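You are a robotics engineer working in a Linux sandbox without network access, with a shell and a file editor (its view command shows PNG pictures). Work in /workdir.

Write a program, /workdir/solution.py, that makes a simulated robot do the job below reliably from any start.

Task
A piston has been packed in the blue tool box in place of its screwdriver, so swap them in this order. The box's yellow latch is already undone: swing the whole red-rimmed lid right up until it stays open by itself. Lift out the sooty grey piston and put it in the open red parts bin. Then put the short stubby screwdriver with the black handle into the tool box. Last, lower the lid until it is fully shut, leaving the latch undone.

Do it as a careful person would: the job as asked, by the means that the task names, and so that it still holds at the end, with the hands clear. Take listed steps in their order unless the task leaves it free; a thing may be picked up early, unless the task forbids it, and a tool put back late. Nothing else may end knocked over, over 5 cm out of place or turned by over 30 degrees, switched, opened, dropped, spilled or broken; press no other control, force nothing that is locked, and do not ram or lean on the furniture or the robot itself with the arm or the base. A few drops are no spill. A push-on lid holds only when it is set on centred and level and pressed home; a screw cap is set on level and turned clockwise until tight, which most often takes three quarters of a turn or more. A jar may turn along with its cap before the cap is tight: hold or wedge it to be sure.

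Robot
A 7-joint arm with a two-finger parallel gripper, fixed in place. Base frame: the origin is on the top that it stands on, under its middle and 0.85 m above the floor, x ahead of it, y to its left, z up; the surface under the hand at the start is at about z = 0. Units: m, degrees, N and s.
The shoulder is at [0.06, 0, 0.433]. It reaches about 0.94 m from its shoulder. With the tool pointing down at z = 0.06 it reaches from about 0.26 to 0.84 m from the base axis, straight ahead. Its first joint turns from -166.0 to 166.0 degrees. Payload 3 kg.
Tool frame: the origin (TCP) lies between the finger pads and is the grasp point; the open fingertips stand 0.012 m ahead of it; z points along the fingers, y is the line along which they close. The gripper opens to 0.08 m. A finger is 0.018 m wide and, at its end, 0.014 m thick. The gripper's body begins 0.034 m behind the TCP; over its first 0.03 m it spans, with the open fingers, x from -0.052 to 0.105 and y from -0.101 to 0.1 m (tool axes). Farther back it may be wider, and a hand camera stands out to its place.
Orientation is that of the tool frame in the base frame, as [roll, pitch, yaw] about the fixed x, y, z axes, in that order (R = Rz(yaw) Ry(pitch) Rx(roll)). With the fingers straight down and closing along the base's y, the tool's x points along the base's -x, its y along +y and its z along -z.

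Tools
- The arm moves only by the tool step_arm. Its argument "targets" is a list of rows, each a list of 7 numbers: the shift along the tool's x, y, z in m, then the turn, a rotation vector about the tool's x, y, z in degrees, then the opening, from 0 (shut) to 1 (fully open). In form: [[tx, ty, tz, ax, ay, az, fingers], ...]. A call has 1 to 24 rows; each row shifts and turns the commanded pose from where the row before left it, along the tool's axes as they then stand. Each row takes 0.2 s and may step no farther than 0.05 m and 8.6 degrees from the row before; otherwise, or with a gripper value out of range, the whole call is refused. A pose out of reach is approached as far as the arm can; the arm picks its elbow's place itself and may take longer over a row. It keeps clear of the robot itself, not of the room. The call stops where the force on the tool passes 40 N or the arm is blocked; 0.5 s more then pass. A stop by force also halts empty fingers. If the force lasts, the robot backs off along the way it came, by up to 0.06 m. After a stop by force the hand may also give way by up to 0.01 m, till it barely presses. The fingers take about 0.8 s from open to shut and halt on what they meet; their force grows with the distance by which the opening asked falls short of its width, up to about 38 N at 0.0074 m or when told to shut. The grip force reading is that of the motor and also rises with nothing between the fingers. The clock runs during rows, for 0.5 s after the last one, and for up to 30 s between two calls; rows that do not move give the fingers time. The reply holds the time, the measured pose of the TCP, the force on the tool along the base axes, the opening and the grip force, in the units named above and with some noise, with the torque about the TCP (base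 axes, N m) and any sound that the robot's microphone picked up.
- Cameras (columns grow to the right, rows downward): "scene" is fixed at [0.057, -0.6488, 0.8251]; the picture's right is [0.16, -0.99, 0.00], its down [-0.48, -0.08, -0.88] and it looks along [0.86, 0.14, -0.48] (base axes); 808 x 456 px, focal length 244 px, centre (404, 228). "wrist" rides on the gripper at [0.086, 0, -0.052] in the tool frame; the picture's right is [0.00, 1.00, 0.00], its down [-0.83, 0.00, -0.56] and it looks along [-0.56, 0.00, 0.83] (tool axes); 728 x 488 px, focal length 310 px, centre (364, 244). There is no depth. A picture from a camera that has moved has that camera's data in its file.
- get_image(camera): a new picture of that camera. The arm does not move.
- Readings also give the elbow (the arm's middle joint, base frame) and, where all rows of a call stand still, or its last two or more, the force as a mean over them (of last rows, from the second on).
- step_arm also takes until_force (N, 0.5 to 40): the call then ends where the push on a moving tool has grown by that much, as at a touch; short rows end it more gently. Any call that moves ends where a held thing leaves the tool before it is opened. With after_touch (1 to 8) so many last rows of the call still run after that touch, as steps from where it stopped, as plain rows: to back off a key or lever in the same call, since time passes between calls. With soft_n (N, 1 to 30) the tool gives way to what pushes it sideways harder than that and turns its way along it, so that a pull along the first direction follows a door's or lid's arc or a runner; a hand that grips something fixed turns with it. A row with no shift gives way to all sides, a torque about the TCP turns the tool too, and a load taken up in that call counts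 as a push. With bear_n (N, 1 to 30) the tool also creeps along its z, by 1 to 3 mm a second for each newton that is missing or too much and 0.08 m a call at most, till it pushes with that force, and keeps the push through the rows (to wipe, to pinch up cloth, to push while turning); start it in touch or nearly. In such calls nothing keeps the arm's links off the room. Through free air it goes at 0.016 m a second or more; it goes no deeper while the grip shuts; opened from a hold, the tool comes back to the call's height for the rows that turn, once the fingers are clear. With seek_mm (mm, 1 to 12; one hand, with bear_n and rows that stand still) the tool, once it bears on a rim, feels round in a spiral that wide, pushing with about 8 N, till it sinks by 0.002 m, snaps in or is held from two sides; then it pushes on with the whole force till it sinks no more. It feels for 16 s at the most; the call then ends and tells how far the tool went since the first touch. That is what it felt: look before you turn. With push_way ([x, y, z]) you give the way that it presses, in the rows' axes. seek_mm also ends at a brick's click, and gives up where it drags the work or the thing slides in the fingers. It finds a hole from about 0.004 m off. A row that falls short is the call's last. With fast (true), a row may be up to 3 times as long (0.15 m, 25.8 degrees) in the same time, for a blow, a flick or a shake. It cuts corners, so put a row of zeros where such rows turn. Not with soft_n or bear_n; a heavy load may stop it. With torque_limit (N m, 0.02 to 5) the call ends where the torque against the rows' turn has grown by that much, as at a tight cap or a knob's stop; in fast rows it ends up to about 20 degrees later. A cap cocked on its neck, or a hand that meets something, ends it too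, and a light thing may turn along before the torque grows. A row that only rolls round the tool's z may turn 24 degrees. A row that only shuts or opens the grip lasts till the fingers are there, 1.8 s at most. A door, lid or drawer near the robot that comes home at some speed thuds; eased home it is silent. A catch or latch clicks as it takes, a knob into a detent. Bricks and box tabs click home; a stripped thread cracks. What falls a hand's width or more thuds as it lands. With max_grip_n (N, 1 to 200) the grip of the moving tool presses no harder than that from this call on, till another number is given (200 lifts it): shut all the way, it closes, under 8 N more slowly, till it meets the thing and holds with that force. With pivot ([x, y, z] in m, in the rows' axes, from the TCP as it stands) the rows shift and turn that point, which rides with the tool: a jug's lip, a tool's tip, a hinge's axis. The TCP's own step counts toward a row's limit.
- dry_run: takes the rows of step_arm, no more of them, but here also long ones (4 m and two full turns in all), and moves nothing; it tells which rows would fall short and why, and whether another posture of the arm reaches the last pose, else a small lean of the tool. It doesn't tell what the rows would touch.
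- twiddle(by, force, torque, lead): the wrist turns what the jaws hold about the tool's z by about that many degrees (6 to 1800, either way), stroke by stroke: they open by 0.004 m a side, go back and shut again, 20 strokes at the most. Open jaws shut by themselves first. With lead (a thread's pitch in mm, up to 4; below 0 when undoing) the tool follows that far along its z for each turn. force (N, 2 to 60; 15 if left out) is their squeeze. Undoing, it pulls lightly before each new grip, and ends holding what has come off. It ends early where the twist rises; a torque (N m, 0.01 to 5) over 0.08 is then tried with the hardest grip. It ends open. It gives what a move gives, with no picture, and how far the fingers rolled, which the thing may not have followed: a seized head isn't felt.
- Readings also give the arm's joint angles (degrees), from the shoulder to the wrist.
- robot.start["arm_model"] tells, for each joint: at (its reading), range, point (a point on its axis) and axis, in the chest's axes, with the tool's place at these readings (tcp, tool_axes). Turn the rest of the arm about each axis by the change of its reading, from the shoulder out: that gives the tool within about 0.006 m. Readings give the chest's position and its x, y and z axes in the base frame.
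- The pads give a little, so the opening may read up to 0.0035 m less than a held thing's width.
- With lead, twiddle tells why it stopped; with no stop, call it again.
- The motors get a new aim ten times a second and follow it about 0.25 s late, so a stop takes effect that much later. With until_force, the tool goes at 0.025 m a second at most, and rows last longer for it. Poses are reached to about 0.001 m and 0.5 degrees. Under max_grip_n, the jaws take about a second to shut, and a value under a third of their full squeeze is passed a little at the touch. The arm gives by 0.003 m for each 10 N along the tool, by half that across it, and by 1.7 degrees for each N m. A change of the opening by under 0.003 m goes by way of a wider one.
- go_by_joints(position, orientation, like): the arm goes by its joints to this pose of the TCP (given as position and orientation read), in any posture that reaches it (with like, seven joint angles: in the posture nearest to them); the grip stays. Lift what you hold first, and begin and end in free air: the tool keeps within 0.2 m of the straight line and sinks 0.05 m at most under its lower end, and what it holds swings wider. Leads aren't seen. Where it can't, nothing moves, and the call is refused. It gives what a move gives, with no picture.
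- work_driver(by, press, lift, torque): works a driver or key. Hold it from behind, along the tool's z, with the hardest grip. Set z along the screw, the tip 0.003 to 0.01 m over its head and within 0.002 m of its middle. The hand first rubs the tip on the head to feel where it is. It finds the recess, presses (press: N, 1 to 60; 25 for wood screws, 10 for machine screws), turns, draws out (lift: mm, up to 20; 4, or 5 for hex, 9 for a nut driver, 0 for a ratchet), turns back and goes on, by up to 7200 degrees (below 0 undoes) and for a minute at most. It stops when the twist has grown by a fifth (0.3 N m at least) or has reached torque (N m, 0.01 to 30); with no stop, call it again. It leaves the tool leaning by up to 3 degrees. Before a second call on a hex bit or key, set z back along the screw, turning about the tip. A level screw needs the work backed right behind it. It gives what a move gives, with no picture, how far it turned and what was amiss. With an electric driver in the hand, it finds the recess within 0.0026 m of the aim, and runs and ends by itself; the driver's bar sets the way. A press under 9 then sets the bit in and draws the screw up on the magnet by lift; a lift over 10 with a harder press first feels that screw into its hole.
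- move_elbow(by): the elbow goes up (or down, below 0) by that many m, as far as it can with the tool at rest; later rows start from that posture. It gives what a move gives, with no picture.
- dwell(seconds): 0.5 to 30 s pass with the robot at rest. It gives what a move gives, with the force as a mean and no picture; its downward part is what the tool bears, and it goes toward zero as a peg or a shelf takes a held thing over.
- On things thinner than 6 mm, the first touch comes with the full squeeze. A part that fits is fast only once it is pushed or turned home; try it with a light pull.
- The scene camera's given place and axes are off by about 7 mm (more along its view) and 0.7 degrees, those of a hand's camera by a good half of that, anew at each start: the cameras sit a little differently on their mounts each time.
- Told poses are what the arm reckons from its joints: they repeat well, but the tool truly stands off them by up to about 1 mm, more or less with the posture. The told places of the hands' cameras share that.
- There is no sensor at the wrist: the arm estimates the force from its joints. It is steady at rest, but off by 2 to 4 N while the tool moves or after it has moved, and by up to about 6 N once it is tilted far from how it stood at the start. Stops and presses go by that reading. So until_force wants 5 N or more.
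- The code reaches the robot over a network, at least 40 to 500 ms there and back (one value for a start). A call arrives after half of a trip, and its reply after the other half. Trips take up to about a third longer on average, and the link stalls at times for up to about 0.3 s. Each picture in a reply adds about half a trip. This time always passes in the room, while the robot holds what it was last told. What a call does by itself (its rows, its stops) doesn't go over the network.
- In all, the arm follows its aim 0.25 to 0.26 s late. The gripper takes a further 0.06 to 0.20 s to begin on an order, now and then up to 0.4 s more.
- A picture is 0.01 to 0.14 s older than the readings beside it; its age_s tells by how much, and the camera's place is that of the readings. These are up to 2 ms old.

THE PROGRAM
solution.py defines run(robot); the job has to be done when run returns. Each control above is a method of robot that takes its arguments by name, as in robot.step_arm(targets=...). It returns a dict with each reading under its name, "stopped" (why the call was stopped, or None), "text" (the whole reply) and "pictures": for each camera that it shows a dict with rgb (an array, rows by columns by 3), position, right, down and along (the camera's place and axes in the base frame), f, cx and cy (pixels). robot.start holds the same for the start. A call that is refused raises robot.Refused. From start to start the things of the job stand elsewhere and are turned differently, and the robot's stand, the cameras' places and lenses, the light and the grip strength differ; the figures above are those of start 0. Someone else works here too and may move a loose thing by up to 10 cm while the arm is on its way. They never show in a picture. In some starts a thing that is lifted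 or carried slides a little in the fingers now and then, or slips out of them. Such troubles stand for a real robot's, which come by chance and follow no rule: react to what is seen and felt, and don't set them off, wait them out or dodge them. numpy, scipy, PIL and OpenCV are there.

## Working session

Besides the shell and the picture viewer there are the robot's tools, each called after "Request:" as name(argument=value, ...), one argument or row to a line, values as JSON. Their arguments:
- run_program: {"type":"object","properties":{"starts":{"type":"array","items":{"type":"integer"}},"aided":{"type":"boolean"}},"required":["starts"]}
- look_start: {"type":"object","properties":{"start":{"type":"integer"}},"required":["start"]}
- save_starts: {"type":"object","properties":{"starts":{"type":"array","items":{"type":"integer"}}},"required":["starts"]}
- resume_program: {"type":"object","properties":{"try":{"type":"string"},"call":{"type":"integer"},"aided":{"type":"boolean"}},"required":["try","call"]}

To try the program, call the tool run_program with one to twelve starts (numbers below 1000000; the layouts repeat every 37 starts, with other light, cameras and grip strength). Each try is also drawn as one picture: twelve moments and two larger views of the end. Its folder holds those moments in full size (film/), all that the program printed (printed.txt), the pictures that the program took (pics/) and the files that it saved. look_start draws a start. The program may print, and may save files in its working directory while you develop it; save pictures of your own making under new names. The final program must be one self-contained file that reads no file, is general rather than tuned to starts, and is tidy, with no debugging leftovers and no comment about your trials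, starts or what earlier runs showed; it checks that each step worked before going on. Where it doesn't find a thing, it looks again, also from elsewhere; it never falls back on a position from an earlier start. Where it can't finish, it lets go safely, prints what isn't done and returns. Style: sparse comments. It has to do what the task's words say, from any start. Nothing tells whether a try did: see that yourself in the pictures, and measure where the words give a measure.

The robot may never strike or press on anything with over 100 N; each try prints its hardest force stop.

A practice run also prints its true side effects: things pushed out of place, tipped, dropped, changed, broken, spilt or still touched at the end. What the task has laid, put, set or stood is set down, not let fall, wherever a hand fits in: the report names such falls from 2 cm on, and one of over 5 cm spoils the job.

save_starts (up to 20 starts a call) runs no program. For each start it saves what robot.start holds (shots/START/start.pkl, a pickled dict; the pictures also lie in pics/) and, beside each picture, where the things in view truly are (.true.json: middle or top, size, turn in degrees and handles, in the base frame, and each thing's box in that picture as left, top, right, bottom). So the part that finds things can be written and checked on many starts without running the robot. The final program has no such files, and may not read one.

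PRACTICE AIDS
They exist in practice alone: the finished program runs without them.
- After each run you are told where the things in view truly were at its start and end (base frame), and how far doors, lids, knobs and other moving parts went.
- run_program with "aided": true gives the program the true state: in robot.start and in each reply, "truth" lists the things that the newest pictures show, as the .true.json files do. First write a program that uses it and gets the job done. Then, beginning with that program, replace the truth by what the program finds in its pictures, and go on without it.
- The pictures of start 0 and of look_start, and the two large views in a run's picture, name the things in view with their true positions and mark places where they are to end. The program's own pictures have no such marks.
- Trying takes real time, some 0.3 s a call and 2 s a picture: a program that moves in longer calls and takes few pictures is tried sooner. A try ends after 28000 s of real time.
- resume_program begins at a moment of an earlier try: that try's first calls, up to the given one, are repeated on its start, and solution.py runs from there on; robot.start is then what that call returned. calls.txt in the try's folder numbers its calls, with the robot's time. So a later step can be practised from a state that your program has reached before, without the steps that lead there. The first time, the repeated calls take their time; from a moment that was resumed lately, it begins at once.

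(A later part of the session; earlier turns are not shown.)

View /workdir/v/m1.png

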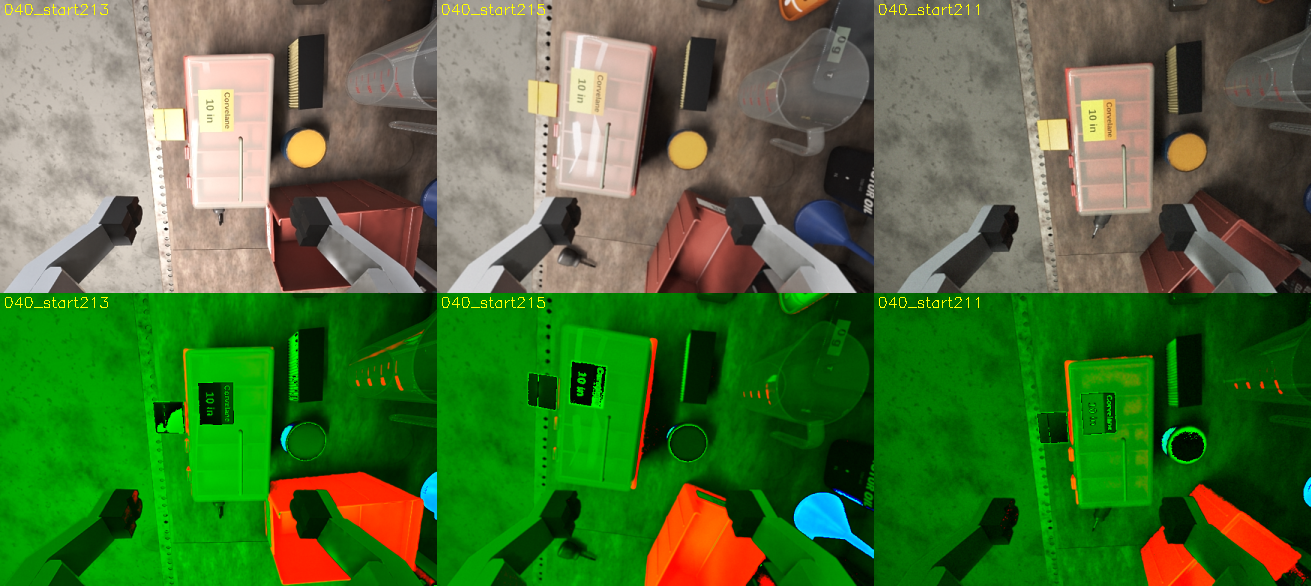

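```bash
cd /workdir && wc -l src/*.py && sed -n 1,200p src/d_find.py
```

```text
   62 src/a2_shapes.py
  145 src/a_geom.py
   83 src/b_arm.py
  118 src/c_view.py
  296 src/d_find.py
  415 src/e_plan.py
  524 src/f_job.py
 1643 total
# ---------------------------------------------------------------- finding things

def ramp(value, low, high):
    return np.clip((value - low) / (high - low), 0, 1).astype(np.float32)


def yellowness(view):
    return np.minimum(view.rgb[..., 0], view.rgb[..., 1]) / 100 - 0.007 * view.rgb[..., 2]


def redness(view):
    r, g, b = cv2.split(view.logs)
    return ramp(r - g - np.maximum(g - b, 0), 0.12, 0.3)


def blueness(view):
    r, g, b = cv2.split(view.logs)
    return ramp(b - np.maximum(r, g), 0.08, 0.25)


def warmth(view, against=2):
    """Red against blue (or green), which shadows hardly change."""
    red, other = blur(view.rgb[..., 0], 1), blur(view.rgb[..., against], 1)
    return 2 * (red - other) / (red + other + 4)


def within(x, y, x0, x1, y0, y1):
    return (x > x0) & (x < x1) & (y > y0) & (y < y1)


def contrast(inner, outer):
    outer = outer & ~inner
    return inner / inner.sum() - outer / outer.sum()


def unblocked(view, blockers):
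    clear = view.clear.copy()
    for points in blockers:
        clear[cv2.dilate(view.outline(points), disc(2)) > 0] = 0
    return clear


def without_holes(view, colour, width):
    """Fills the holes in a colour's map that are smaller than a square of that width on the bench."""
    _, labels, stats, _ = cv2.connectedComponentsWithStats(np.uint8(colour < 0.7), connectivity=4)
    return np.maximum(colour, (stats[:, cv2.CC_STAT_AREA] < (width * view.focal / view.eye[2]) ** 2)[labels])


def from_above(views, masks, feature, grid):
    """The mean of a feature over the views that show each place of the grid, and how many do."""
    total = sum(v.sample(feature(v) * m, grid) for v, m in zip(views, masks))
    count = sum(v.sample(m, grid) for v, m in zip(views, masks))
    return total / np.maximum(count, 0.5), count


def scan(grid, layers, half, yaws, count=1, allowed=1.0):
    """The best places and turns of a template, given as (map, kernel function) layers."""
    cell = grid[0, 1, 0] - grid[0, 0, 0]
    patch = level_grid((0, 0), round(half / cell) * cell, cell, 0.0)
    fits = []
    for yaw in yaws:
        x, y, _ = np.moveaxis(patch @ turn(yaw * Z), 2, 0)
        fits.append(sum(cv2.filter2D(image, -1, kernel(x, y).astype(np.float32), borderType=cv2.BORDER_REPLICATE)
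                        for image, kernel in layers))
    best, which, found = np.max(fits, 0) * allowed, np.argmax(fits, 0), []
    for _ in range(count):
        spot = np.unravel_index(best.argmax(), best.shape)
        found.append((flat(*grid[spot][:2], yaws[which[spot]]), best[spot]))
        best[norm(grid - grid[spot]) < 0.04] = -np.inf
    return found


def polyline(*points):
    return list(zip(points, points[1:]))


def rectangle(x0, x1, y0, y1, z):
    return polyline((x0, y0, z), (x1, y0, z), (x1, y1, z), (x0, y1, z), (x0, y0, z))


def silhouette(view, T, points):
    order = cv2.convexHull(view.project(apply(T, points)).astype(np.float32), returnPoints=False)[:, 0]
    return polyline(*points[order], points[order[0]])


class Outline:
    """Scores poses by how much of a thing's edges the pictures show there."""

    def __init__(self, views, masks, edges, T, gap):
        self.parts, self.gap = [], gap
        for view, mask in zip(views, masks):
            ends = np.array(edges(view, T), float)
            way = ends[:, 1] - ends[:, 0]
            run = np.cumsum(norm(way))
            marks = (np.arange(90) + 0.5) / 90 * run[-1]
            index = np.searchsorted(run, marks)
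            along = unit(way)[index]
            points = ends[index, 1] - along * (run[index] - marks)[:, None]
            seen = view.sample(mask, apply(T, points)) > 0.99
            if seen.mean() > 0.25:
                self.parts.append((view, points[seen], along[seen]))
        self.shown = sum(len(part[1]) for part in self.parts) / 90

    def score(self, poses):
        total = np.zeros(len(poses))
        for view, points, along in self.parts:
            pixels = view.project(apply(poses, points))
            across = unit(view.project(apply(poses, points + 1e-3 * along)) - pixels)[..., ::-1] * [1, -1] * self.gap
            step = lookup(view.logs, pixels + across) - lookup(view.logs, pixels - across)
            shade = step.mean(-1)
            total += np.tanh(1.5 * np.abs(shade) + 5 * norm(step - shade[..., None])).sum(1)
        return total / 90 / max(self.shown, 0.7)


def nudge(T, score, reach, twist):
    """The best of the poses slid and turned a little on the level."""
    steps = np.array(list(itertools.product(np.linspace(-1, 1, 7), repeat=3)))
    poses = pose(at(T) + steps * [1, 1, 0] * reach, turn(steps * Z * twist) @ T[:3, :3])
    scores = score(poses) - 1e-6 * norm(steps)
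    return poses[scores.argmax()], scores.max()


def fit_edges(views, masks, edges, T, reach=0.008, twist=4.0):
    for scale, gap in ((1, 3.0), (0.5, 2.0), (0.2, 1.5), (0.08, 1.5)):
        T, score = nudge(T, Outline(views, masks, edges, T, gap).score, reach * scale, twist * scale)
    return T, score


def shut_box_edges(view, T):
    shell = np.vstack([corners((-0.121, -0.066, 0.089), (0.121, 0.073, 0.097)),
                       corners((-0.114, -0.06, 0.1), (0.114, 0.065, 0.122))])
    return (silhouette(view, T, shell) + rectangle(-0.071, -0.011, -0.041, 0.009, 0.124) * 2
            + polyline((-0.046, -0.068, 0.106), (-0.046, -0.116, 0.1), (0.004, -0.116, 0.1), (0.004, -0.068, 0.106)) * 2)


def open_box_edges(view, T):
    hinge_edge = polyline((-0.118, 0.0745, 0.089), (0.118, 0.0745, 0.089))
    return silhouette(view, T, BOX_HULL) + hinge_edge


def bin_edges(view, T):
    (w, n, h), low, post, back = BIN_SIZE, BIN_FRONT, 0.062, 0.115
    edges = polyline((-post, -n, low), (-post, -n, h), (-w, -n, h), (-w, back, h), (w, back, h), (w, -n, h),
                     (post, -n, h), (post, -n, low), (-post, -n, low))
    feet = silhouette(view, T, corners((-w + 0.002, -n + 0.002, 0), (w - 0.002, n - 0.002, h)))
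    return edges + [(a, b) for a, b in feet if min(a[2], b[2]) < h]


def spot_shut_box(view):
    """A rough pose from the yellow label and latch on the reddish lid."""
    def marks(x, y):
        return (contrast(within(x, y, -0.071, -0.011, -0.041, 0.009), within(x, y, -0.11, 0.11, -0.06, 0.06))
                + contrast(within(x, y, -0.046, 0.004, -0.125, -0.075), within(x, y, -0.11, 0.07, -0.15, -0.06))) / 2

    def lid(x, y):
        return contrast(within(x, y, -0.12, 0.12, -0.066, 0.07), within(x, y, -0.15, 0.15, -0.1, 0.1))

    grid = level_grid((0.3, 0), 0.8, 0.007, 0.118)
    pink = ramp(view.rgb[..., 0] - view.rgb[..., 1], 15, 55) * ramp(view.rgb[..., 1], 60, 100) / 2
    layers = [(view.sample(yellowness(view) * view.clear, grid), marks), (view.sample(pink * view.clear, grid), lid)]
    shown = cv2.blur(view.sample(view.clear, grid), (21, 21)) > 0.7
    return scan(grid, layers, 0.19, np.arange(0, 360, 7.5), allowed=shown)[0]


def find_shut_box(views):
    masks = [view.clear for view in views]
    guesses = sorted(map(spot_shut_box, views), key=lambda guess: -guess[1])[:2]
    T, score = max((fit_edges(views, masks, shut_box_edges, T, 0.012, 6) for T, _ in guesses), key=lambda fit: fit[1])
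    LOG('shut', guesses[0][1], score)
    return T if score > 0.55 and guesses[0][1] > 0.3 else None


def find_open_box(views, near):
    def tub(x, y):
        return contrast(within(x, y, -0.12, 0.12, -0.063, 0.071), within(x, y, -0.14, 0.14, -0.083, 0.091))

    def lid(x, y):
        return 0.3 * contrast(within(x, y, -0.11, 0.11, 0.08, 0.12), within(x, y, -0.11, 0.11, -0.11, -0.07))

    masks = [view.clear for view in views]
    grid = level_grid(near, 0.32, 0.005, BOX_RIM)
    layers = [(from_above(views, masks, blueness, grid)[0], tub), (from_above(views, masks, redness, grid)[0], lid)]
    (T, match), = scan(grid, layers, 0.18, np.arange(0, 360, 5))
    T, score = fit_edges(views, masks, open_box_edges, T)
    LOG('open', match, score)
    return T if match > 0.6 and score > 0.55 else None


def find_bin(views, near, blockers, before=None):
    def footprint(x, y):
        w, n, _ = BIN_SIZE
        return contrast(within(x, y, -w, w, -n, n), within(x, y, -w - 0.02, w + 0.02, -n - 0.02, n + 0.02))

    masks = [unblocked(view, blockers) for view in views]
    grid = level_grid(near, 0.55, 0.005, 0.0)
    red, other = 0, 0
    for view, mask in zip(views, masks):
        colour = without_holes(view, cv2.morphologyEx(redness(view), cv2.MORPH_CLOSE, disc(6)), 0.07)
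        for z in (0.005, 0.06, 0.12):
            red = red + view.sample(colour * mask, grid + z * Z)
```

```bash
cd /workdir && cat src/c_view.py && cat src/a2_shapes.py && cat sh.py
```

```text
# ---------------------------------------------------------------- pictures

def blur(image, sigma):
    return cv2.GaussianBlur(image, (0, 0), sigma)


def disc(radius):
    return cv2.getStructuringElement(cv2.MORPH_ELLIPSE, (2 * radius + 1, 2 * radius + 1))


def level_grid(middle, half, cell, z):
    ticks = np.arange(-half, half + cell / 2, cell)
    x, y = np.meshgrid(middle[0] + ticks, middle[1] + ticks)
    return np.dstack([x, y, np.full_like(x, z)])


class View:
    """A picture with its camera; `hand`, `width` and `held` blank out the fingers and what they hold."""

    def __init__(self, picture, hand=None, width=FULL_OPENING, mount=np.eye(4), held=None):
        self.rgb = np.asarray(picture["rgb"], np.float32)
        self.focal, self.centre = picture["f"], np.array([picture["cx"], picture["cy"]]) - 0.5
        axes = np.column_stack([picture["right"], picture["down"], picture["along"]])
        self.told = pose(picture["position"], Rotation.from_matrix(axes).as_matrix())
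        self.hand, self.width, self.held = hand, width, held
        self.logs = np.log(blur(self.rgb, 0.8) + 6)
        self.remount(mount)

    def remount(self, mount):
        self.camera = self.told @ mount
        self.eye = at(self.camera)
        hidden = np.zeros(self.rgb.shape[:2], np.uint8)
        if self.hand is not None:
            for side, (low, high) in itertools.product((1, -1), FINGER_PARTS):
                hidden |= self.outline(apply(self.hand, (corners(low, high) + self.width / 2 * Y) * [1, side, 1]))
            hidden[-20:] = 1
        if self.held is not None:
            hidden |= self.outline(apply(self.hand, self.held))
        self.clear = 1 - cv2.dilate(hidden, disc(8)).astype(np.float32)

    def project(self, points):
        local = (points - self.eye) @ self.camera[:3, :3]
        return self.centre + self.focal * local[..., :2] / np.maximum(local[..., 2:], 0.005)

    def ground(self, pixels, z, camera=None):
        camera = self.camera if camera is None else camera
        slope = (np.asarray(pixels) - self.centre) / self.focal
        ray = slope @ camera[:3, :2].T + camera[:3, 2]
        return at(camera) + ray * (z - camera[2, 3]) / np.minimum(ray[..., 2:], -1e-3)

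    def outline(self, points):
        mask = np.zeros(self.rgb.shape[:2], np.uint8)
        hull = cv2.convexHull(np.clip(self.project(points) * 8, -1e5, 1e5).round().astype(np.int32))
        return cv2.fillConvexPoly(mask, hull, 1, shift=3)

    def sample(self, image, points):
        return lookup(image, self.project(points))


def lookup(image, pixels):
    grid = np.clip(pixels, -9, 9999).astype(np.float32).reshape(-1, pixels.shape[-2], 2)
    return cv2.remap(image, grid, None, cv2.INTER_LINEAR).reshape(pixels.shape[:-1] + image.shape[2:])


def peak_offset(before, top, after):
    return 0.5 * (before - after) / min(before - 2 * top + after, -1e-9)


def bench_matches(views, middle):
    """Pixel pairs that show the same spot of the bench top."""
    cell, half, play = 0.0015, 14, 18
    grid = level_grid(middle, 0.5, cell, 0.0)
    maps = []
    for view in views:
        top = view.sample(view.logs.mean(2), grid)
        grain = np.clip(blur(top, 0.8) - blur(top, 4), -0.08, 0.08)
        maps.append((grain, cv2.erode(view.sample(view.clear, grid), np.ones((45, 45))) > 0.99))
    ticks = range(half + play, len(grid) - half - play, 16)
    matches = []
    for (first, (a, seen_a)), (second, (b, seen_b)) in itertools.combinations(zip(views, maps), 2):
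        pairs = []
        for r, c in itertools.product(ticks, ticks):
            if not (seen_a[r, c] and seen_b[r, c]):
                continue
            wide = half + play
            fit = cv2.matchTemplate(b[r - wide:r + wide + 1, c - wide:c + wide + 1],
                                    a[r - half:r + half + 1, c - half:c + half + 1], cv2.TM_CCOEFF_NORMED)
            _, best, _, (x, y) = cv2.minMaxLoc(fit)
            if best > 0.6 and 0 < x < 2 * play and 0 < y < 2 * play:
                shift = [x - play + peak_offset(*fit[y, x - 1:x + 2]), y - play + peak_offset(*fit[y - 1:y + 2, x]), 0]
                pairs.append([first.project(grid[r, c]), second.project(grid[r, c] + cell * np.array(shift))])
        if pairs:
            matches.append((first, second, np.array(pairs)))
    return matches


def find_mount(views, middle):
    """How the hand camera sits off its told place."""
    matches = bench_matches(views, middle)
    if not matches:
        return np.eye(4)

    def mount(x):
        return pose(x[:3] * 0.003, turn(x[3:] * 0.3))

    def gaps(x):
        M = mount(x)
        return np.concatenate([a.ground(p[:, 0], 0, a.told @ M) - b.ground(p[:, 1], 0, b.told @ M)
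                               for a, b, p in matches])[:, :2]

    x = np.zeros(6)
    for scale in (0.008, 0.004, 0.002, 0.001, 0.001, 0.001):
        weight = 1 / (1 + (norm(gaps(x))[:, None] / scale) ** 2) / 0.003
        x = least_squares(lambda x: np.concatenate([(weight * gaps(x)).ravel(), x]), x).x
    LOG('mount', int((norm(gaps(x)) < 0.0012).sum()))
    return mount(x)


# ---------------------------------------------------------------- shapes of the things, in m

def corners(low, high):
    return np.array(list(itertools.product(*zip(low, high))), float)


def revolve(*profile):
    """Points on rings, given as (x, radius), round the x axis."""
    angles = np.linspace(0, 2 * np.pi, 20, endpoint=False)
    return np.array([(x, r * np.cos(a), r * np.sin(a)) for x, r in profile for a in angles])


HAND_CAMERA = np.array([0.086, 0, -0.052])
FINGER_PARTS = [((-0.01, -0.001, -0.009), (0.01, 0.015, 0.012)), ((-0.011, 0.008, -0.018), (0.011, 0.022, -0.008)),
                ((-0.012, 0.012, -0.037), (0.012, 0.027, -0.017))]

# The box's y points from the latch to the hinge, the bin's from its low front to its back.
FLOOR, BOX_RIM, LID_OPEN, LATCH_WIDTH = 0.004, 0.088, 100.0, 0.05
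HINGE = pose((0, 0.073, 0.089))
BOX_HULL = np.vstack([corners((-0.1205, -0.063, 0.07), (0.1205, 0.071, BOX_RIM)),
                      corners((-0.11, -0.052, 0), (0.11, 0.06, 0.07))])
LID_SLAB = (-0.122, -0.068, 0.089), (0.122, 0.073, 0.125)
BIN_SIZE, BIN_FRONT = (0.075, 0.1175, 0.125), 0.065
BOX_HOLLOW, BIN_HOLLOW = ((-0.115, -0.058), (0.115, 0.065)), ((-0.071, -0.113), (0.071, 0.113))


def lid_frame(box, angle):
    return box @ HINGE @ pose(axes=turn(-angle * X)) @ inv(HINGE)


class Thing:
    """A grey thing that is round about its x axis; its origin is where it is gripped."""

    def __init__(self, name, sure_score, profiles, rests):
        self.name, self.sure_score, self.rests = name, sure_score, rests
        self.parts = [revolve(*profile) for profile in profiles]
        self.points = np.vstack(self.parts)
        self.middle = (self.points.min(0) + self.points.max(0)) / 2
        self.radius, self.width = norm(self.points).max(), np.ptp(self.points[:, 1])

    def edges(self, view, T):
        return [edge for part in self.parts for edge in silhouette(view, T, part)]

    def covers(self, rest, x, y, margin):
        if stands(rest):
            return np.hypot(x, y) < self.points[:, 1].max() + margin
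        spans = [(part.min(0) - margin, part.max(0) + margin) for part in self.parts]
        return np.any([within(x, y, low[0], high[0], low[1], high[1]) for low, high in spans], 0)


def stands(T):
    return abs(T[2, 0]) > 0.7


PISTON = Thing("piston", 0.8, [[(-0.0235, 0.02), (0, 0.02), (0.0235, 0.02)]],
               [(pose(0.0235 * Z, turn(-90 * Y)), [0]), (pose(0.02 * Z), np.arange(0, 180, 15))])
DRIVER = Thing("screwdriver", 0.71,
               [[(-0.0215, 0.008), (-0.018, 0.0135), (-0.012, 0.0165), (0.004, 0.0165), (0.024, 0.014), (0.029, 0.012)],
                [(x, 0.003) for x in np.linspace(0.029, 0.068, 6)] + [(0.073, 0.001)]],
               [(pose(0.0165 * Z), np.arange(0, 360, 10))])


import sys,pickle
from lib import *
from mont import mont
def getview(d,n):
    x=pickle.load(open(f'{d}/p{n}.pkl','rb'));v=View(x['pic'],x['T'],x['w'],x['mount'],x['held'])
    b=Bench.__new__(Bench);b.tone=x['tone'];return x,v,b
if __name__=='__main__':
    import glob
    d=glob.glob('runs/'+sys.argv[1])[-1];ims=[];lab=[]
    for n in sys.argv[2:]:
        x,v,b=getview(d,n.rstrip('g'))
        im=x['pic']['rgb'][:,:,::-1].copy()
        if n[-1]=='g': im=np.dstack([b.greyness(v)*255]*2+[255-v.clear*255+v.clear*b.greyness(v)*255]).astype(np.uint8)
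        ims.append(im);lab.append(n)
    mont(ims,'v/m1.png',min(3,len(ims)),.6,lab)
```

```bash
cd /workdir && sed -n 200,300p src/d_find.py && cat src/f_job.py
```

```text
            red = red + view.sample(colour * mask, grid + z * Z)
            other = other + view.sample((1 - colour) * mask, grid + z * Z)
    layers = [(red / (red + 3 * other + 0.5), footprint)]
    (along, match), = scan(grid, layers, 0.17, np.arange(0, 180, 4))
    (across, _), = scan(grid, layers, 0.17, heading(along[:3, 0]) + np.arange(70, 111, 4))
    starts = [T @ flat(0, slide, yaw) for T in (along, across) for yaw in (0, 180) for slide in (-0.024, 0, 0.024)]
    fits = [fit_edges(views, masks, bin_edges, T, 0.012, 6) for T in starts + [before] if T is not None]
    T, score = max(fits, key=lambda fit: fit[1])
    LOG('bin', match, score, *at(T)[:2], heading(T[:3, 0]))
    return T if match > 0.25 and score > 0.62 else None


class Bench:
    """The bench's colour, taken from round the box, against which grey things show."""

    def __init__(self, views, box, blockers):
        grid = level_grid((0, 0), 0.22, 0.005, 0.0)
        ring = apply(box, grid[np.abs(grid[..., 1]) < 0.11])
        self.tone = [np.median(np.concatenate([
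            v.sample(warmth(v, against), ring)[v.sample(unblocked(v, blockers), ring) > 0.99] for v in views]))
            for against in (2, 1)]

    def bare(self, view):
        return (np.abs(warmth(view) - self.tone[0]) < 0.11) & (np.abs(warmth(view, 1) - self.tone[1]) < 0.08)

    def greyness(self, view):
        cooler = self.tone[0] - warmth(view)
        purple = warmth(view, 1) - warmth(view) / 2
        return ramp(cooler, 0.02, 0.18) * ramp(cooler, 0.65, 0.42) * ramp(purple, 0.28, 0.14)


def greyness_in_bin(view, parts_bin, elsewhere):
    """The bin tints what lies in it, so there grey only means less red than the bin."""
    (w, n), h = BIN_HOLLOW[1], BIN_SIZE[2]
    mouth, front = (view.outline(apply(parts_bin, corners((-w, -n, h), end))) for end in ((w, 0.098, h), (w, -n, BIN_FRONT)))
    inside = cv2.erode(mouth * (1 - front) * view.clear, disc(3)) > 0
    red = warmth(view, 1)
    return np.where(inside, ramp(np.percentile(red[inside], 20) - red, 0.05, 0.25), elsewhere) if inside.any() else elsewhere


class Silhouette:
    """Scores poses by how well a thing's silhouette goes with the grey in the pictures."""

    def __init__(self, views, masks, greys, parts, T):
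        self.parts = []
        grid = level_grid(at(T), 0.09, 0.0015, T[2, 3])
        for view, mask, grey in zip(views, masks, greys):
            drawn = np.max([view.outline(apply(T, part)) for part in parts], 0).astype(np.float32)
            inside = view.sample(blur(drawn, 1), grid)
            seen = view.sample(mask, grid) > 0.99
            share = (inside * seen).sum() / max(inside.sum(), 300)
            if share > 0.5:
                used = (cv2.dilate(inside, disc(7)) > 0.5) & seen
                self.parts.append((view, grey, apply(inv(T), grid[used][::3]), inside[used][::3], share))

    def score(self, poses):
        total, weight = np.zeros(len(poses)), 0.0
        for view, grey, points, inside, share in self.parts:
            values = view.sample(grey, apply(poses, points))
            match = values @ (inside - inside.mean()) / len(inside) / inside.std() / np.hypot(values.std(1), 0.08)
            total, weight = total + share**3 * match, weight + share**3
        return total / max(weight, 0.5)


def fit_grey(thing, views, masks, greys, T):
    for scale, gap in ((1, 3.0), (0.5, 2.5), (0.25, 2.0), (0.1, 1.5)):
        area, outline = Silhouette(views, masks, greys, thing.parts, T), Outline(views, masks, thing.edges, T, gap)
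        T, score = nudge(T, lambda poses: 0.6 * area.score(poses) + 0.4 * outline.score(poses), 0.009 * scale, 18 * scale)
    return T, score


def find_grey(thing, views, greys, near, half, floor, blockers, allowed):
    """Likely poses of the piston or screwdriver with their scores, the best first."""
    masks = [unblocked(view, blockers) for view in views]
    if thing is PISTON:
        # It is brown inside, which shows when it stands on its crown.
        greys = [without_holes(view, grey, 0.04) for view, grey in zip(views, greys)]
    found = []
    for rest, yaws in thing.rests:
        def footprint(x, y):
            inner, outer = (thing.covers(rest, x, y, margin) for margin in (0.0, 0.016))
            outer &= ~thing.covers(rest, x, y, 0.006)
            return inner / inner.sum() - 1.5 * outer / outer.sum()

        grid = level_grid(near, half, 0.0025, rest[2, 3])
        image, count = from_above(views, masks, dict(zip(views, greys)).get, grid)
        image = np.where(count > 0.5, image, 0.15).astype(np.float32)
        for guess, match in scan(grid, [(image, footprint)], thing.radius + 0.016, yaws, 4, allowed(grid)):
            if match > 0.2:
                starts = [guess] if stands(rest) else [guess, guess @ flat(0.004, 0, 180 if thing is DRIVER else 90)]
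                fits = [fit_grey(thing, views, masks, greys, shifted(T @ rest, floor(at(T)) * Z)) for T in starts]
                T, score = max(fits, key=lambda fit: fit[1])
                found.append((T, (0.8 * score + 0.2 * match) * allowed(at(T))))
    LOG('  grey', thing.name, *[v for T, s in sorted(found, key=lambda f: -f[1])[:3] for v in (*at(T), heading(T[:3, 0]), '%.2f |' % s)])
    return sorted(found, key=lambda f: -f[1])


# ---------------------------------------------------------------- the job

LATCH_GRIP = pose((-0.021, -0.1, 0.101), hand_axes(90, 48 * X))
BOX_LOOKOUT = pose((0, -0.02, 0.3), hand_axes(90, -16 * X))
TOUR = [(0.32, 0, 0), (0.28, 0.2, 0), (0.1, 0.22, 0), (-0.12, 0.18, 0), (-0.18, -0.05, 0), (0.1, -0.1, 0)]
TOUCH = 8
PISTON_GRIP = 0.009


class Job:
    def __init__(self, robot):
        self.robot, self.arm = robot, Arm(robot)
        self.mount = np.eye(4)
        self.box = self.bin = self.bench = self.clutter = None
        self.lid = 0.0
        self.places, self.last_seen = {}, {}
        self.missing = self.unconfirmed = None
        self.held = self.hold = self.held_width = None

    # -- what is known

    def room(self, lid=None):
        parts_bin = pose(9 * X) if self.bin is None else self.bin
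        return Room(self.box, self.lid if lid is None else lid, parts_bin, self.clutter, self.places)

    def load(self):
        return apply(self.hold, self.held.points) if self.held else None

    def lid_hull(self):
        return apply(lid_frame(self.box, self.lid), corners(*LID_SLAB))

    def home(self, thing):
        return (self.bin, BIN_HOLLOW) if thing is PISTON else (self.box, BOX_HOLLOW)

    def is_home(self, thing, T):
        return inset(*self.home(thing), apply(T, thing.middle)) > 0.005

    # -- moving

    def go(self, poses, **options):
        """Follows the poses and checks the hold; False if the arm stopped early."""
        done = self.arm.follow(poses, **options)
        if self.held and not done:
            self.arm.read(self.robot.dwell(seconds=1.0))
        if self.held and self.arm.width < 0.5 * self.held_width:
            self.last_seen[self.held], self.held = at(self.arm.pose) * [1, 1, 0], None
            raise Setback("a thing slipped out of the fingers")
        return done

    def must_go(self, poses, **options):
        if not self.go(poses, **options):
            raise Setback("the arm was stopped")

    def retrace(self, poses):
        """Goes back through the poses that were passed before a stop."""
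        passed = np.argmin([norm(at(miss)) + 0.002 * norm(rotvec(miss[:3, :3])) for miss in inv(self.arm.aim) @ poses])
        self.go(poses[:passed][::-1], step=0.02)

    def needs_swivel(self, T):
        return self.clutter and self.room().cost(T[None], 0, self.arm.width)[1, 0] > 0

    def travel(self, goal, swivel=0.0):
        way = self.arm.sweep(goal, 0.017 if self.held else 0.025)
        if self.held:
            way = plan_carry(self.room(), way, (self.arm.swivel(), swivel), self.arm.width, self.load())
        elif self.clutter:
            way = plan_way(self.room(), way, (self.arm.swivel(), swivel), self.arm.width)
        # The elbow is swung low down, because rising or sinking past the shoulder's height may reverse it.
        for stop in (shifted(way[0], min(0, max(0.18, self.arm.aim[2, 3]) - way[0, 2, 3]) * Z), way[0]):
            if norm(at(stop) - at(self.arm.aim)) > 0.001:
                self.must_go([stop], step=0.02)
            if len(way) > 3 and not self.needs_swivel(stop):
                self.arm.set_elbow(0.0)
        leg = 6 if self.held else len(way)
        for first in range(1, len(way), leg):
            if first > 1:
                self.arm.set_elbow(0.0)
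            if not self.go(way[first:first + leg], step=0.026 if self.held else 0.04):
                self.retrace(way)
                raise Setback("the arm was stopped")
            LOG('  drift', self.arm.swivel()) if self.held else 0
        if self.needs_swivel(goal):
            self.arm.set_elbow(swivel)
        if norm(at(way[-1]) - at(goal)) > 0.001:
            self.must_go([goal], step=0.02)
        self.arm.set_elbow(swivel)

    def lower(self, goal):
        """Goes down to the goal by feel; returns by how much it stopped short."""
        if self.go([hover(goal, 0)], step=0.01, until_force=TOUCH):
            self.go([goal], step=0.002, until_force=TOUCH)
        LOG('lowered', *(at(self.arm.pose) - at(goal)), *self.arm.force)
        return norm(at(self.arm.pose) - at(goal))

    def come_away(self, low):
        self.must_go([hover(low, 0), hover(low, 0.025)], step=0.007)

    # -- looking

    def look(self):
        reply = self.robot.get_image(camera="wrist")
        view = View(reply["pictures"]["wrist"], self.arm.pose, self.arm.width, self.mount, self.load())
        SAVE(self, view, reply)
        if self.clutter:
            self.clutter.carve(view, self.bench.bare(view))
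        return view

    def look_from(self, T):
        if not self.held:
            self.arm.fingers = 1.0
        self.travel(T)
        return self.look()

    def look_at(self, point):
        return self.look_from(plan_lookout(self.room(), self.arm.aim, point))

    def box_guesses(self):
        yield spot_shut_box(View(self.robot.start["pictures"]["scene"]))
        for bearing in (0, -45, 45):
            yield spot_shut_box(self.look_from(flat(0, 0, bearing) @ pose((0.42, 0, 0.36), hand_axes(0, 5 * Y))))

    def survey(self):
        for guess, match in self.box_guesses():
            LOG('guess', *at(guess), match)
            if match < 0.3 or not 0.3 < norm(at(guess)) < 0.7:
                continue
            ahead = flat(0, 0, heading(at(guess)))
            views = [self.look_from(ahead @ pose((norm(at(guess)), 0, 0.32), hand_axes(0, 22 * Y)))]
            box = find_shut_box(views)
            if box is None:
                continue
            views += [self.look_from(T) for T in (ahead @ pose((0.68, 0.08, LOOKOUT_HEIGHT), hand_axes(0, 12 * Y)),
                                                  ahead @ pose((0.75, -0.02, LOOKOUT_HEIGHT), hand_axes(90, -12 * X)),
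                                                  box @ BOX_LOOKOUT)]
            self.mount = find_mount(views, at(box))
            for view in views:
                view.remount(self.mount)
            self.box = find_shut_box(views[-1:])
            if self.box is not None:
                break
        else:
            raise Failed("the tool box was not found")
        blockers = [self.lid_hull(), apply(self.box, BOX_HULL)]
        self.bench, self.clutter = Bench(views, self.box, blockers), Clutter(at(self.box))
        for view in views:
            self.clutter.carve(view, self.bench.bare(view))
        guess = find_bin(views, at(self.box), blockers)
        self.see_bin(apply(self.box, TOUR[1]) if guess is None else at(guess))
        hints = self.sightings(DRIVER, views, at(self.box), 0.58)
        self.last_seen = {PISTON: at(self.box), DRIVER: at(hints[0][0]) if hints else apply(self.box, TOUR[0])}

    def see_bin(self, near):
        blockers = [self.lid_hull(), apply(self.box, BOX_HULL)]
        for point in [near, *apply(self.box, TOUR)]:
            views = [self.look_at(point)]
            guess = find_bin(views, point, blockers, self.bin)
            if guess is not None:
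                aside = at(guess) + 0.1 * unit(at(self.box) - at(guess)) * (norm(at(guess) - point) < 0.06)
                found = find_bin(views + [self.look_at(aside)], point, blockers, guess)
                if found is not None:
                    self.bin = found
                    return
        raise Failed("the parts bin was not found")

    def see_box(self):
        """Finds the box afresh, and whether its lid is open or shut."""
        for aside in ((0, 0, 0), (0, 0, 0), (0.08, -0.03, 0), (-0.08, -0.03, 0), (0, -0.08, 0), (0, 0, 0)):
            views = [self.look_from(self.box @ shifted(BOX_LOOKOUT, aside))]
            shut = find_shut_box(views)
            found = find_open_box(views, at(self.box)) if shut is None else shut
            if found is not None:
                moved = norm(at(found) - at(self.box))
                self.box, self.lid = found, LID_OPEN * (shut is None)
                LOG('box', *at(found), heading(found[:3, 0]), self.lid)
                if moved < 0.02:
                    return
        raise Failed("the tool box was not seen with its lid right open or shut")

    def sightings(self, thing, views, near, half):
        """Where these views may show the thing, with scores, the best first."""
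        room, other = self.room(), DRIVER if thing is PISTON else PISTON
        greys = [greyness_in_bin(view, self.bin, self.bench.greyness(view)) for view in views]

        def allowed(points):
            free = (norm(points - SHOULDER) < 1.05) & (apply(inv(self.box), points)[..., 1] < 0.38)
            return free & (other not in self.places or norm(points - at(self.places[other])) > 0.03)

        def find(what, middle, reach):
            return find_grey(what, views, greys, middle, reach, room.floor, [self.lid_hull()], allowed)

        def is_other(T, score):
            was = self.places.get(other)
            if was is None or norm(at(T) - at(was)) > 0.25 or room.wall_between(at(T), at(was)):
                return False
            outdone = other.sure_score + max(0, score - thing.sure_score + 0.03)
            return any(norm(at(T) - at(R)) < 0.03 and match > outdone for R, match in find(other, at(T), 0.1))

        found = [(T, score + self.odds(thing, T)) for T, score in find(thing, near, half)
                 if score > 0.55 and not is_other(T, score)]
        return sorted(found, key=lambda sighting: -sighting[1])

    def odds(self, thing, T):
        """What the place adds to a score: a poorer match will do where nothing else that is grey can lie."""
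        was_empty = self.room().inset(at(T)) > 0 or self.clutter.height(at(T)) == 0
        if (thing is self.missing and was_empty) or (thing is PISTON and self.is_home(thing, T)):
            return 0.2
        return -0.12 if thing is PISTON and not was_empty else 0.0
< truncated lines 305-310 >
... 0)):
            ruled_out = []
            for point in [self.last_seen[thing], at(self.box), at(self.bin), *apply(self.box, TOUR)]:
                for T, score in self.sightings(thing, [self.look_at(point + aside)], point, 0.3)[:3]:
                    if score < thing.sure_score or norm((at(T) - point)[:2]) > 0.05:
                        if any(norm(at(T) - place) < 0.03 for place in ruled_out):
                            continue
                        ruled_out.append(at(T))
                        T, score = (self.sightings(thing, [self.look_at(at(T) + aside)], at(T), 0.1) + [(T, 0)])[0]
                    if score >= thing.sure_score:
                        return self.note(thing, T)
            self.missing = thing
        raise Failed(f"the {thing.name} was not found")

    # -- the lid

    def set_lid(self, angle):
        for _ in range(5):
            try:
                self.see_box()
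                if self.lid == angle:
                    return
                self.swing_lid()
            except Setback:
                self.back_off()
        raise Failed("the lid would not stay where it was put")

    def swing_lid(self):
        angles = np.linspace(LID_OPEN, 0.5, 48) if self.lid else np.linspace(0, LID_OPEN - 2, 25)
        arc = [lid_frame(self.box, angle) @ LATCH_GRIP for angle in angles]
        self.travel(arc[0] @ pose(-0.05 * Z))
        if self.go(arc[:1], step=0.01, until_force=TOUCH):
            self.arm.grip(0, max_grip_n=12)
            if self.has_latch() and not self.go(arc[1:]) and self.has_latch():
                self.retrace(arc)
            self.arm.grip(FULL_OPENING)
        self.must_go([self.arm.aim @ pose(-0.05 * Z)], step=0.015)

    def has_latch(self):
        return abs(self.arm.width - LATCH_WIDTH) < 0.006

    # -- picking up and setting down

    def choose_grip(self, thing, lid=None, high=False):
        place, room = self.places[thing], self.room(lid)
        if thing is DRIVER:
            handle, shaft = (-0.01, 0, 0.02), (0.041, 0.046, 0.066)
            ways = [(handle, 0.06, 0), (handle, FULL_OPENING, 3), (shaft, 0.024, 4)]
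        else:
            span = (0, 0.028 if high else PISTON_GRIP, 0.028) if stands(place) else (-0.012, 0, 0.012)
            ways = [(span, 0.064, 0), (span, FULL_OPENING, 1)]
        best = None
        for span, opening, extra in ways:
            if best is None or best.price > extra + 1:
                plan = plan_grip(room, thing, place, span, opening)
                if plan and (best is None or plan.price + extra < best.price):
                    best = plan._replace(price=plan.price + extra)
        return best

    def approach(self, thing, plan, leeway=1.0):
        """Brings the open fingers to the thing, unless a last look shows that it lies otherwise than planned."""
        self.arm.fingers = 1.0
        self.travel(hover(plan.pose), plan.swivel)
        planned = self.places.pop(thing)
        place, score = (self.sightings(thing, [self.look()], at(planned), 0.1) + [(planned, 0)])[0]
        if score < thing.sure_score - 0.11 or norm(at(place) - at(planned)) > 0.015:
            # A thing that was found again where this look missed it is merely hidden from here.
            place, before, self.unconfirmed = planned, self.unconfirmed, at(planned)
            if before is None or norm(before - at(planned)) > 0.006:
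                return False
        self.note(thing, place)
        spot = at(inv(planned) @ plan.pose) * X * (thing is DRIVER)
        shift, turned = apply(place, spot) - apply(planned, spot), np.degrees(norm(place[:3, 0] - planned[:3, 0]))
        LOG('pick', thing.name, *shift, turned, *at(place), heading(place[:3, 0]))
        if norm(shift) > 0.004 * leeway or stands(place) != stands(planned) or (thing is DRIVER and turned > 9 * leeway):
            return False
        self.arm.grip(plan.opening, max_grip_n=200)
        if self.lower(shifted(plan.pose, shift)) > 0.005 * leeway:
            raise Setback("the hand met something on its way down")
        return True

    def pick(self, thing, plan):
        if not self.approach(thing, plan):
            return
        place = self.places[thing]
        self.arm.grip(0)
        del self.places[thing]
        hold = settled(inv(self.arm.pose) @ place, thing)
        LOG('gripped', self.arm.width, *at(hold), *hold[:3, 0], *self.arm.force)
        if self.arm.width < (0.001 if on_shaft(norm(at(hold))) else 0.02):
            raise Setback("the fingers closed on nothing")
        self.held, self.hold, self.held_width = thing, hold, self.arm.width
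        self.clutter.heights[norm(self.clutter.grid - apply(place, thing.middle)) < 0.05] = 0
        self.come_away(self.arm.aim)

    def set_down(self, plan):
        """Lowers the held thing and lets go, provided that it would not fall far."""
        floor = self.room().floor(at(plan.pose))
        # A thing that has slid in the fingers touches down early, so a stop alone is no reason to go back.
        if self.lower(plan.pose) > 0.003 and fall(self.held, self.arm.pose @ self.hold, floor) > 0.036:
            raise Setback("the hand met something on its way down")
        gap = apply(self.arm.pose, self.load())[:, 2].min() - floor
        if gap > 0.003 and not self.arm.reply["stopped"]:
            self.go([shifted(self.arm.aim, -min(gap, 0.009) * Z)], step=0.001, until_force=TOUCH)
            LOG('FEEL', gap, self.arm.pose[2, 3] - plan.pose[2, 3])
        thing, self.held = self.held, None
        self.last_seen[thing] = at(self.arm.pose @ self.hold)
        self.release(plan.opening, floor)

    def release(self, opening, floor):
        """Opens, lets the floor strip off what clings to a pad, and feels whether it came along all the same."""
        for wider in (0, 0.004, 0.008, 0.016):
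            low = self.arm.aim
            deeper = shifted(low, -np.clip(fingertips(low[None], opening)[..., 2].min() - floor - 0.005, 0, 0.009) * Z)
            self.arm.grip(opening + wider)
            self.go([deeper], step=0.001, until_force=TOUCH)
            self.come_away(low)
            self.arm.grip(0)
            if self.arm.width < 0.5 * self.held_width:
                return
            LOG('CLINGS')
            self.lower(deeper)
        raise Failed("a thing clings to the fingers")

    def plan_home(self, thing, hold, width):
        T, hollow = self.home(thing)
        yaw, room = heading(T[:3, 0]), self.room(LID_OPEN if thing is DRIVER else None)
        if thing is PISTON:
            inside = apply(T, [(x, y, 0.05) for x in (-0.035, 0, 0.035) for y in (-0.06, -0.035, -0.01)])
            over = apply(T, [(0, y, 0.095) for y in (-0.07, 0.07)])
            ways = [seeds(room, inside, [yaw]), seeds(room, inside, [yaw + 180]), seeds(room, over, yaw + np.arange(0, 360, 30))]
        else:
            ways = [seeds(room, apply(T, [(0, y, 0.025) for y in (-0.022, -0.01, 0.01)]), [yaw + 85, yaw + 95])]

        def wish(places):
            room_left = inset(T, hollow, apply(places, thing.points[::3])).min(1)
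            return ramp(room_left, 0.015, 0) ** 2, excess(room_left, 0.004, 1) / 0.004

        return cheapest((plan_release(room, thing, hold, width + 0.016, starts, wish) for starts in ways), 1.0)

    def put_home(self, plan):
        """Puts the held thing into the bin or box, unless a last look shows that this has moved."""
        self.travel(hover(plan.pose), plan.swivel)
        view, into_bin, (planned, _) = self.look(), self.held is PISTON, self.home(self.held)
        mask = unblocked(view, [self.lid_hull()] * into_bin)
        found, score = fit_edges([view], [mask], bin_edges if into_bin else open_box_edges, planned, 0.004, 2)
        LOG('put', score, *at(inv(planned) @ found), heading((inv(planned) @ found)[:3, 0]))
        if score < 0.42:
            return self.see_bin(at(self.bin)) if into_bin else self.see_box()
        self.set_down(plan._replace(pose=found @ inv(planned) @ plan.pose))

    def put_aside(self):
        """Lays the screwdriver on bare bench, where it can be gripped as the box needs it."""
        room, lid_open = self.room(), self.room(LID_OPEN)
        bare = self.clutter.depth(self.clutter.heights == 0)
        here = at(self.arm.pose) * [1, 1, 0]

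        def wish(places):
            free = lookup(bare, self.clutter.pixels(apply(places, [-0.01 * X, 0.05 * X]))).min(1)
            grips = pose(at(places) * [1, 1, 0] + 0.018 * Z, hand_axes(heading(places[:, :3, 0])))
            price, fault = lid_open.cost(shifted(grips, 0.006 * Z), 0, FULL_OPENING, margin=0.02)
            price += norm(at(places) - here) / 0.1 + 3 * ramp(free, 0.08, 0.03) ** 2
            price += 3 * ramp(Posture(grips).ease, 3, 0)
            return price, fault + excess(free, 0.03, 1) / 0.01

        spots = self.clutter.grid[::3, ::3][bare[::3, ::3] > 0.03]
        spots = spots[np.argsort(norm(spots - here) + 3 * excess(norm(spots - SHOULDER), 0, 0.85))[:24]]
        starts = [flat(x, y, yaw, 0.017) @ inv(self.hold) for x, y, _ in spots for yaw in range(0, 360, 20)]
        plan = starts and plan_release(room, DRIVER, self.hold, self.arm.width + 0.016, np.array(starts), wish)
        if not plan:
            raise Failed("there is no room to lay the screwdriver down")
        LOG("ASIDE")
        self.travel(hover(plan.pose, 0.025), plan.swivel)
        self.set_down(plan)

    def deliver(self, regrip):
        thing = self.held
        plan = self.plan_home(thing, self.hold, max(self.arm.width, np.ptp(self.load()[:, 1])))
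        fits = self.lid and plan and plan.price < 2 and norm(at(self.hold)) < 0.008
        if thing is DRIVER and (regrip or not fits):
            self.put_aside()
        elif plan:
            self.put_home(plan)
        else:
            raise Failed("the parts bin is out of reach")

    def feel_along(self, shift, step, force):
        """Moves the empty hand by the shift until it meets something, and no farther than there is room."""
        way = shifted(self.arm.aim, np.outer(np.linspace(0, 1, 24), shift))
        fault = self.room().cost(way, self.arm.swivel(), FULL_OPENING)[1]
        self.go(way[np.maximum.accumulate(fault) < fault[0] + 0.7][-1:], step=step, until_force=force)

    def rake(self, thing, limit):
        """Draws an ill-placed thing along with a fingertip; False if that has too high a price."""
        place, room = self.places[thing], self.room()
        for shift in easier_shifts(room.without_things(), thing, place):
            plan = plan_rake(room, thing, place, shift)
            if plan and plan.price < limit:
                break
        else:
            return False
        if self.approach(thing, plan, leeway=2.5):
            LOG('RAKE', plan.price, *shift[:2])
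            del self.places[thing]
            self.feel_along(-0.02 * Z, 0.002, TOUCH)
            self.feel_along(-0.001 * Z, 0.001, TOUCH)
            self.feel_along(shift + 0.012 * unit(shift), 0.004, 2 * TOUCH)
            self.must_go([shifted(self.arm.aim, 0.04 * Z - 0.003 * unit(shift))], step=0.005)
        return True

    def fetch(self, thing):
        high = False
        if thing is PISTON:
            plan = self.plan_home(thing, pose(PISTON_GRIP * Z, turn(90 * Y)), thing.width)
            high = plan is None or plan.price > 3
        plan = self.choose_grip(thing, LID_OPEN, high)
        if (plan is None or plan.price > 10) and self.rake(thing, 2 * (plan.price - 8) if plan else np.inf):
            return
        if plan and thing is DRIVER and not self.lid:
            return self.set_lid(LID_OPEN)
        if not plan and inset(self.box, BOX_HOLLOW, at(self.places[thing])) < 0:
            plan = self.choose_grip(thing, 0, high)
            if plan and self.lid:
                self.set_lid(0)
        if not plan:
            raise Failed(f"the {thing.name} cannot be gripped where it lies")
        self.pick(thing, plan)

    def persist(self, thing, step):
        """Repeats the step, which returns True once nothing is left to do, through slips and stops."""
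        upset = False
        for _ in range(40):
            try:
                if upset:
                    self.take_stock()
                if self.held:
                    self.deliver(regrip=upset)
                elif thing not in self.places:
                    self.locate(thing)
                elif step():
                    return
                upset = False
            except Setback as setback:
                LOG('SETBACK', str(setback))
                upset = True
                self.places.pop(thing, None)
                self.back_off()
        raise Failed(f"the {thing.name} could not be brought to its place")

    def back_off(self):
        if not self.held:
            self.arm.grip(self.arm.width + 0.004)
        if self.arm.aim[2, 3] < LOOKOUT_HEIGHT - 0.02:
            self.arm.follow([hover(self.arm.aim, rise) for rise in (0, max(0, 0.15 - self.arm.aim[2, 3]))], step=0.01)

    def take_stock(self):
        """Finds the box and the bin again after the arm may have pushed them."""
        if inset(self.bin, BIN_HOLLOW, at(self.arm.pose)) > -0.12:
            self.see_bin(at(self.bin))
        if self.held:
            self.see_box()
        else:
            self.set_lid(self.lid)

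    # -- the steps

    def make_room(self):
        """Moves the screwdriver first if the open lid would keep the hand from it."""
        def step():
            plan = self.choose_grip(DRIVER, LID_OPEN)
            if plan and plan.price < 4:
                return True
            now = self.choose_grip(DRIVER)
            if not now or (plan and plan.price < now.price + 3):
                return True
            self.pick(DRIVER, now)

        self.persist(DRIVER, step)

    def open_box(self):
        self.survey()
        self.make_room()
        self.set_lid(LID_OPEN)

    def bring(self, thing):
        def step():
            if self.is_home(thing, self.places[thing]):
                return True
            self.fetch(thing)

        self.persist(thing, step)

    def let_go(self):
        if self.held:
            self.arm.move(shifted(self.arm.aim, -self.arm.aim[2, 3] * Z), step=0.005, until_force=TOUCH)
        self.arm.grip(self.arm.width + 0.016)
        self.arm.move(shifted(self.arm.aim, max(0, LOOKOUT_HEIGHT - self.arm.aim[2, 3]) * Z), step=0.015)


def run(robot):
    job = Job(robot)
    steps = [("open the lid", job.open_box),
             ("put the piston into the parts bin", lambda: job.bring(PISTON)),
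             ("put the screwdriver into the tool box", lambda: job.bring(DRIVER)),
             ("shut the lid", lambda: job.set_lid(0))]
    for number, (_, step) in enumerate(steps):
        try:
            step()
        except (Failed, Setback, robot.Refused) as trouble:
            job.let_go()
            print(f"Stopped because {trouble}. Not done: " + "; ".join(name for name, _ in steps[number:]) + ".")
            return
```

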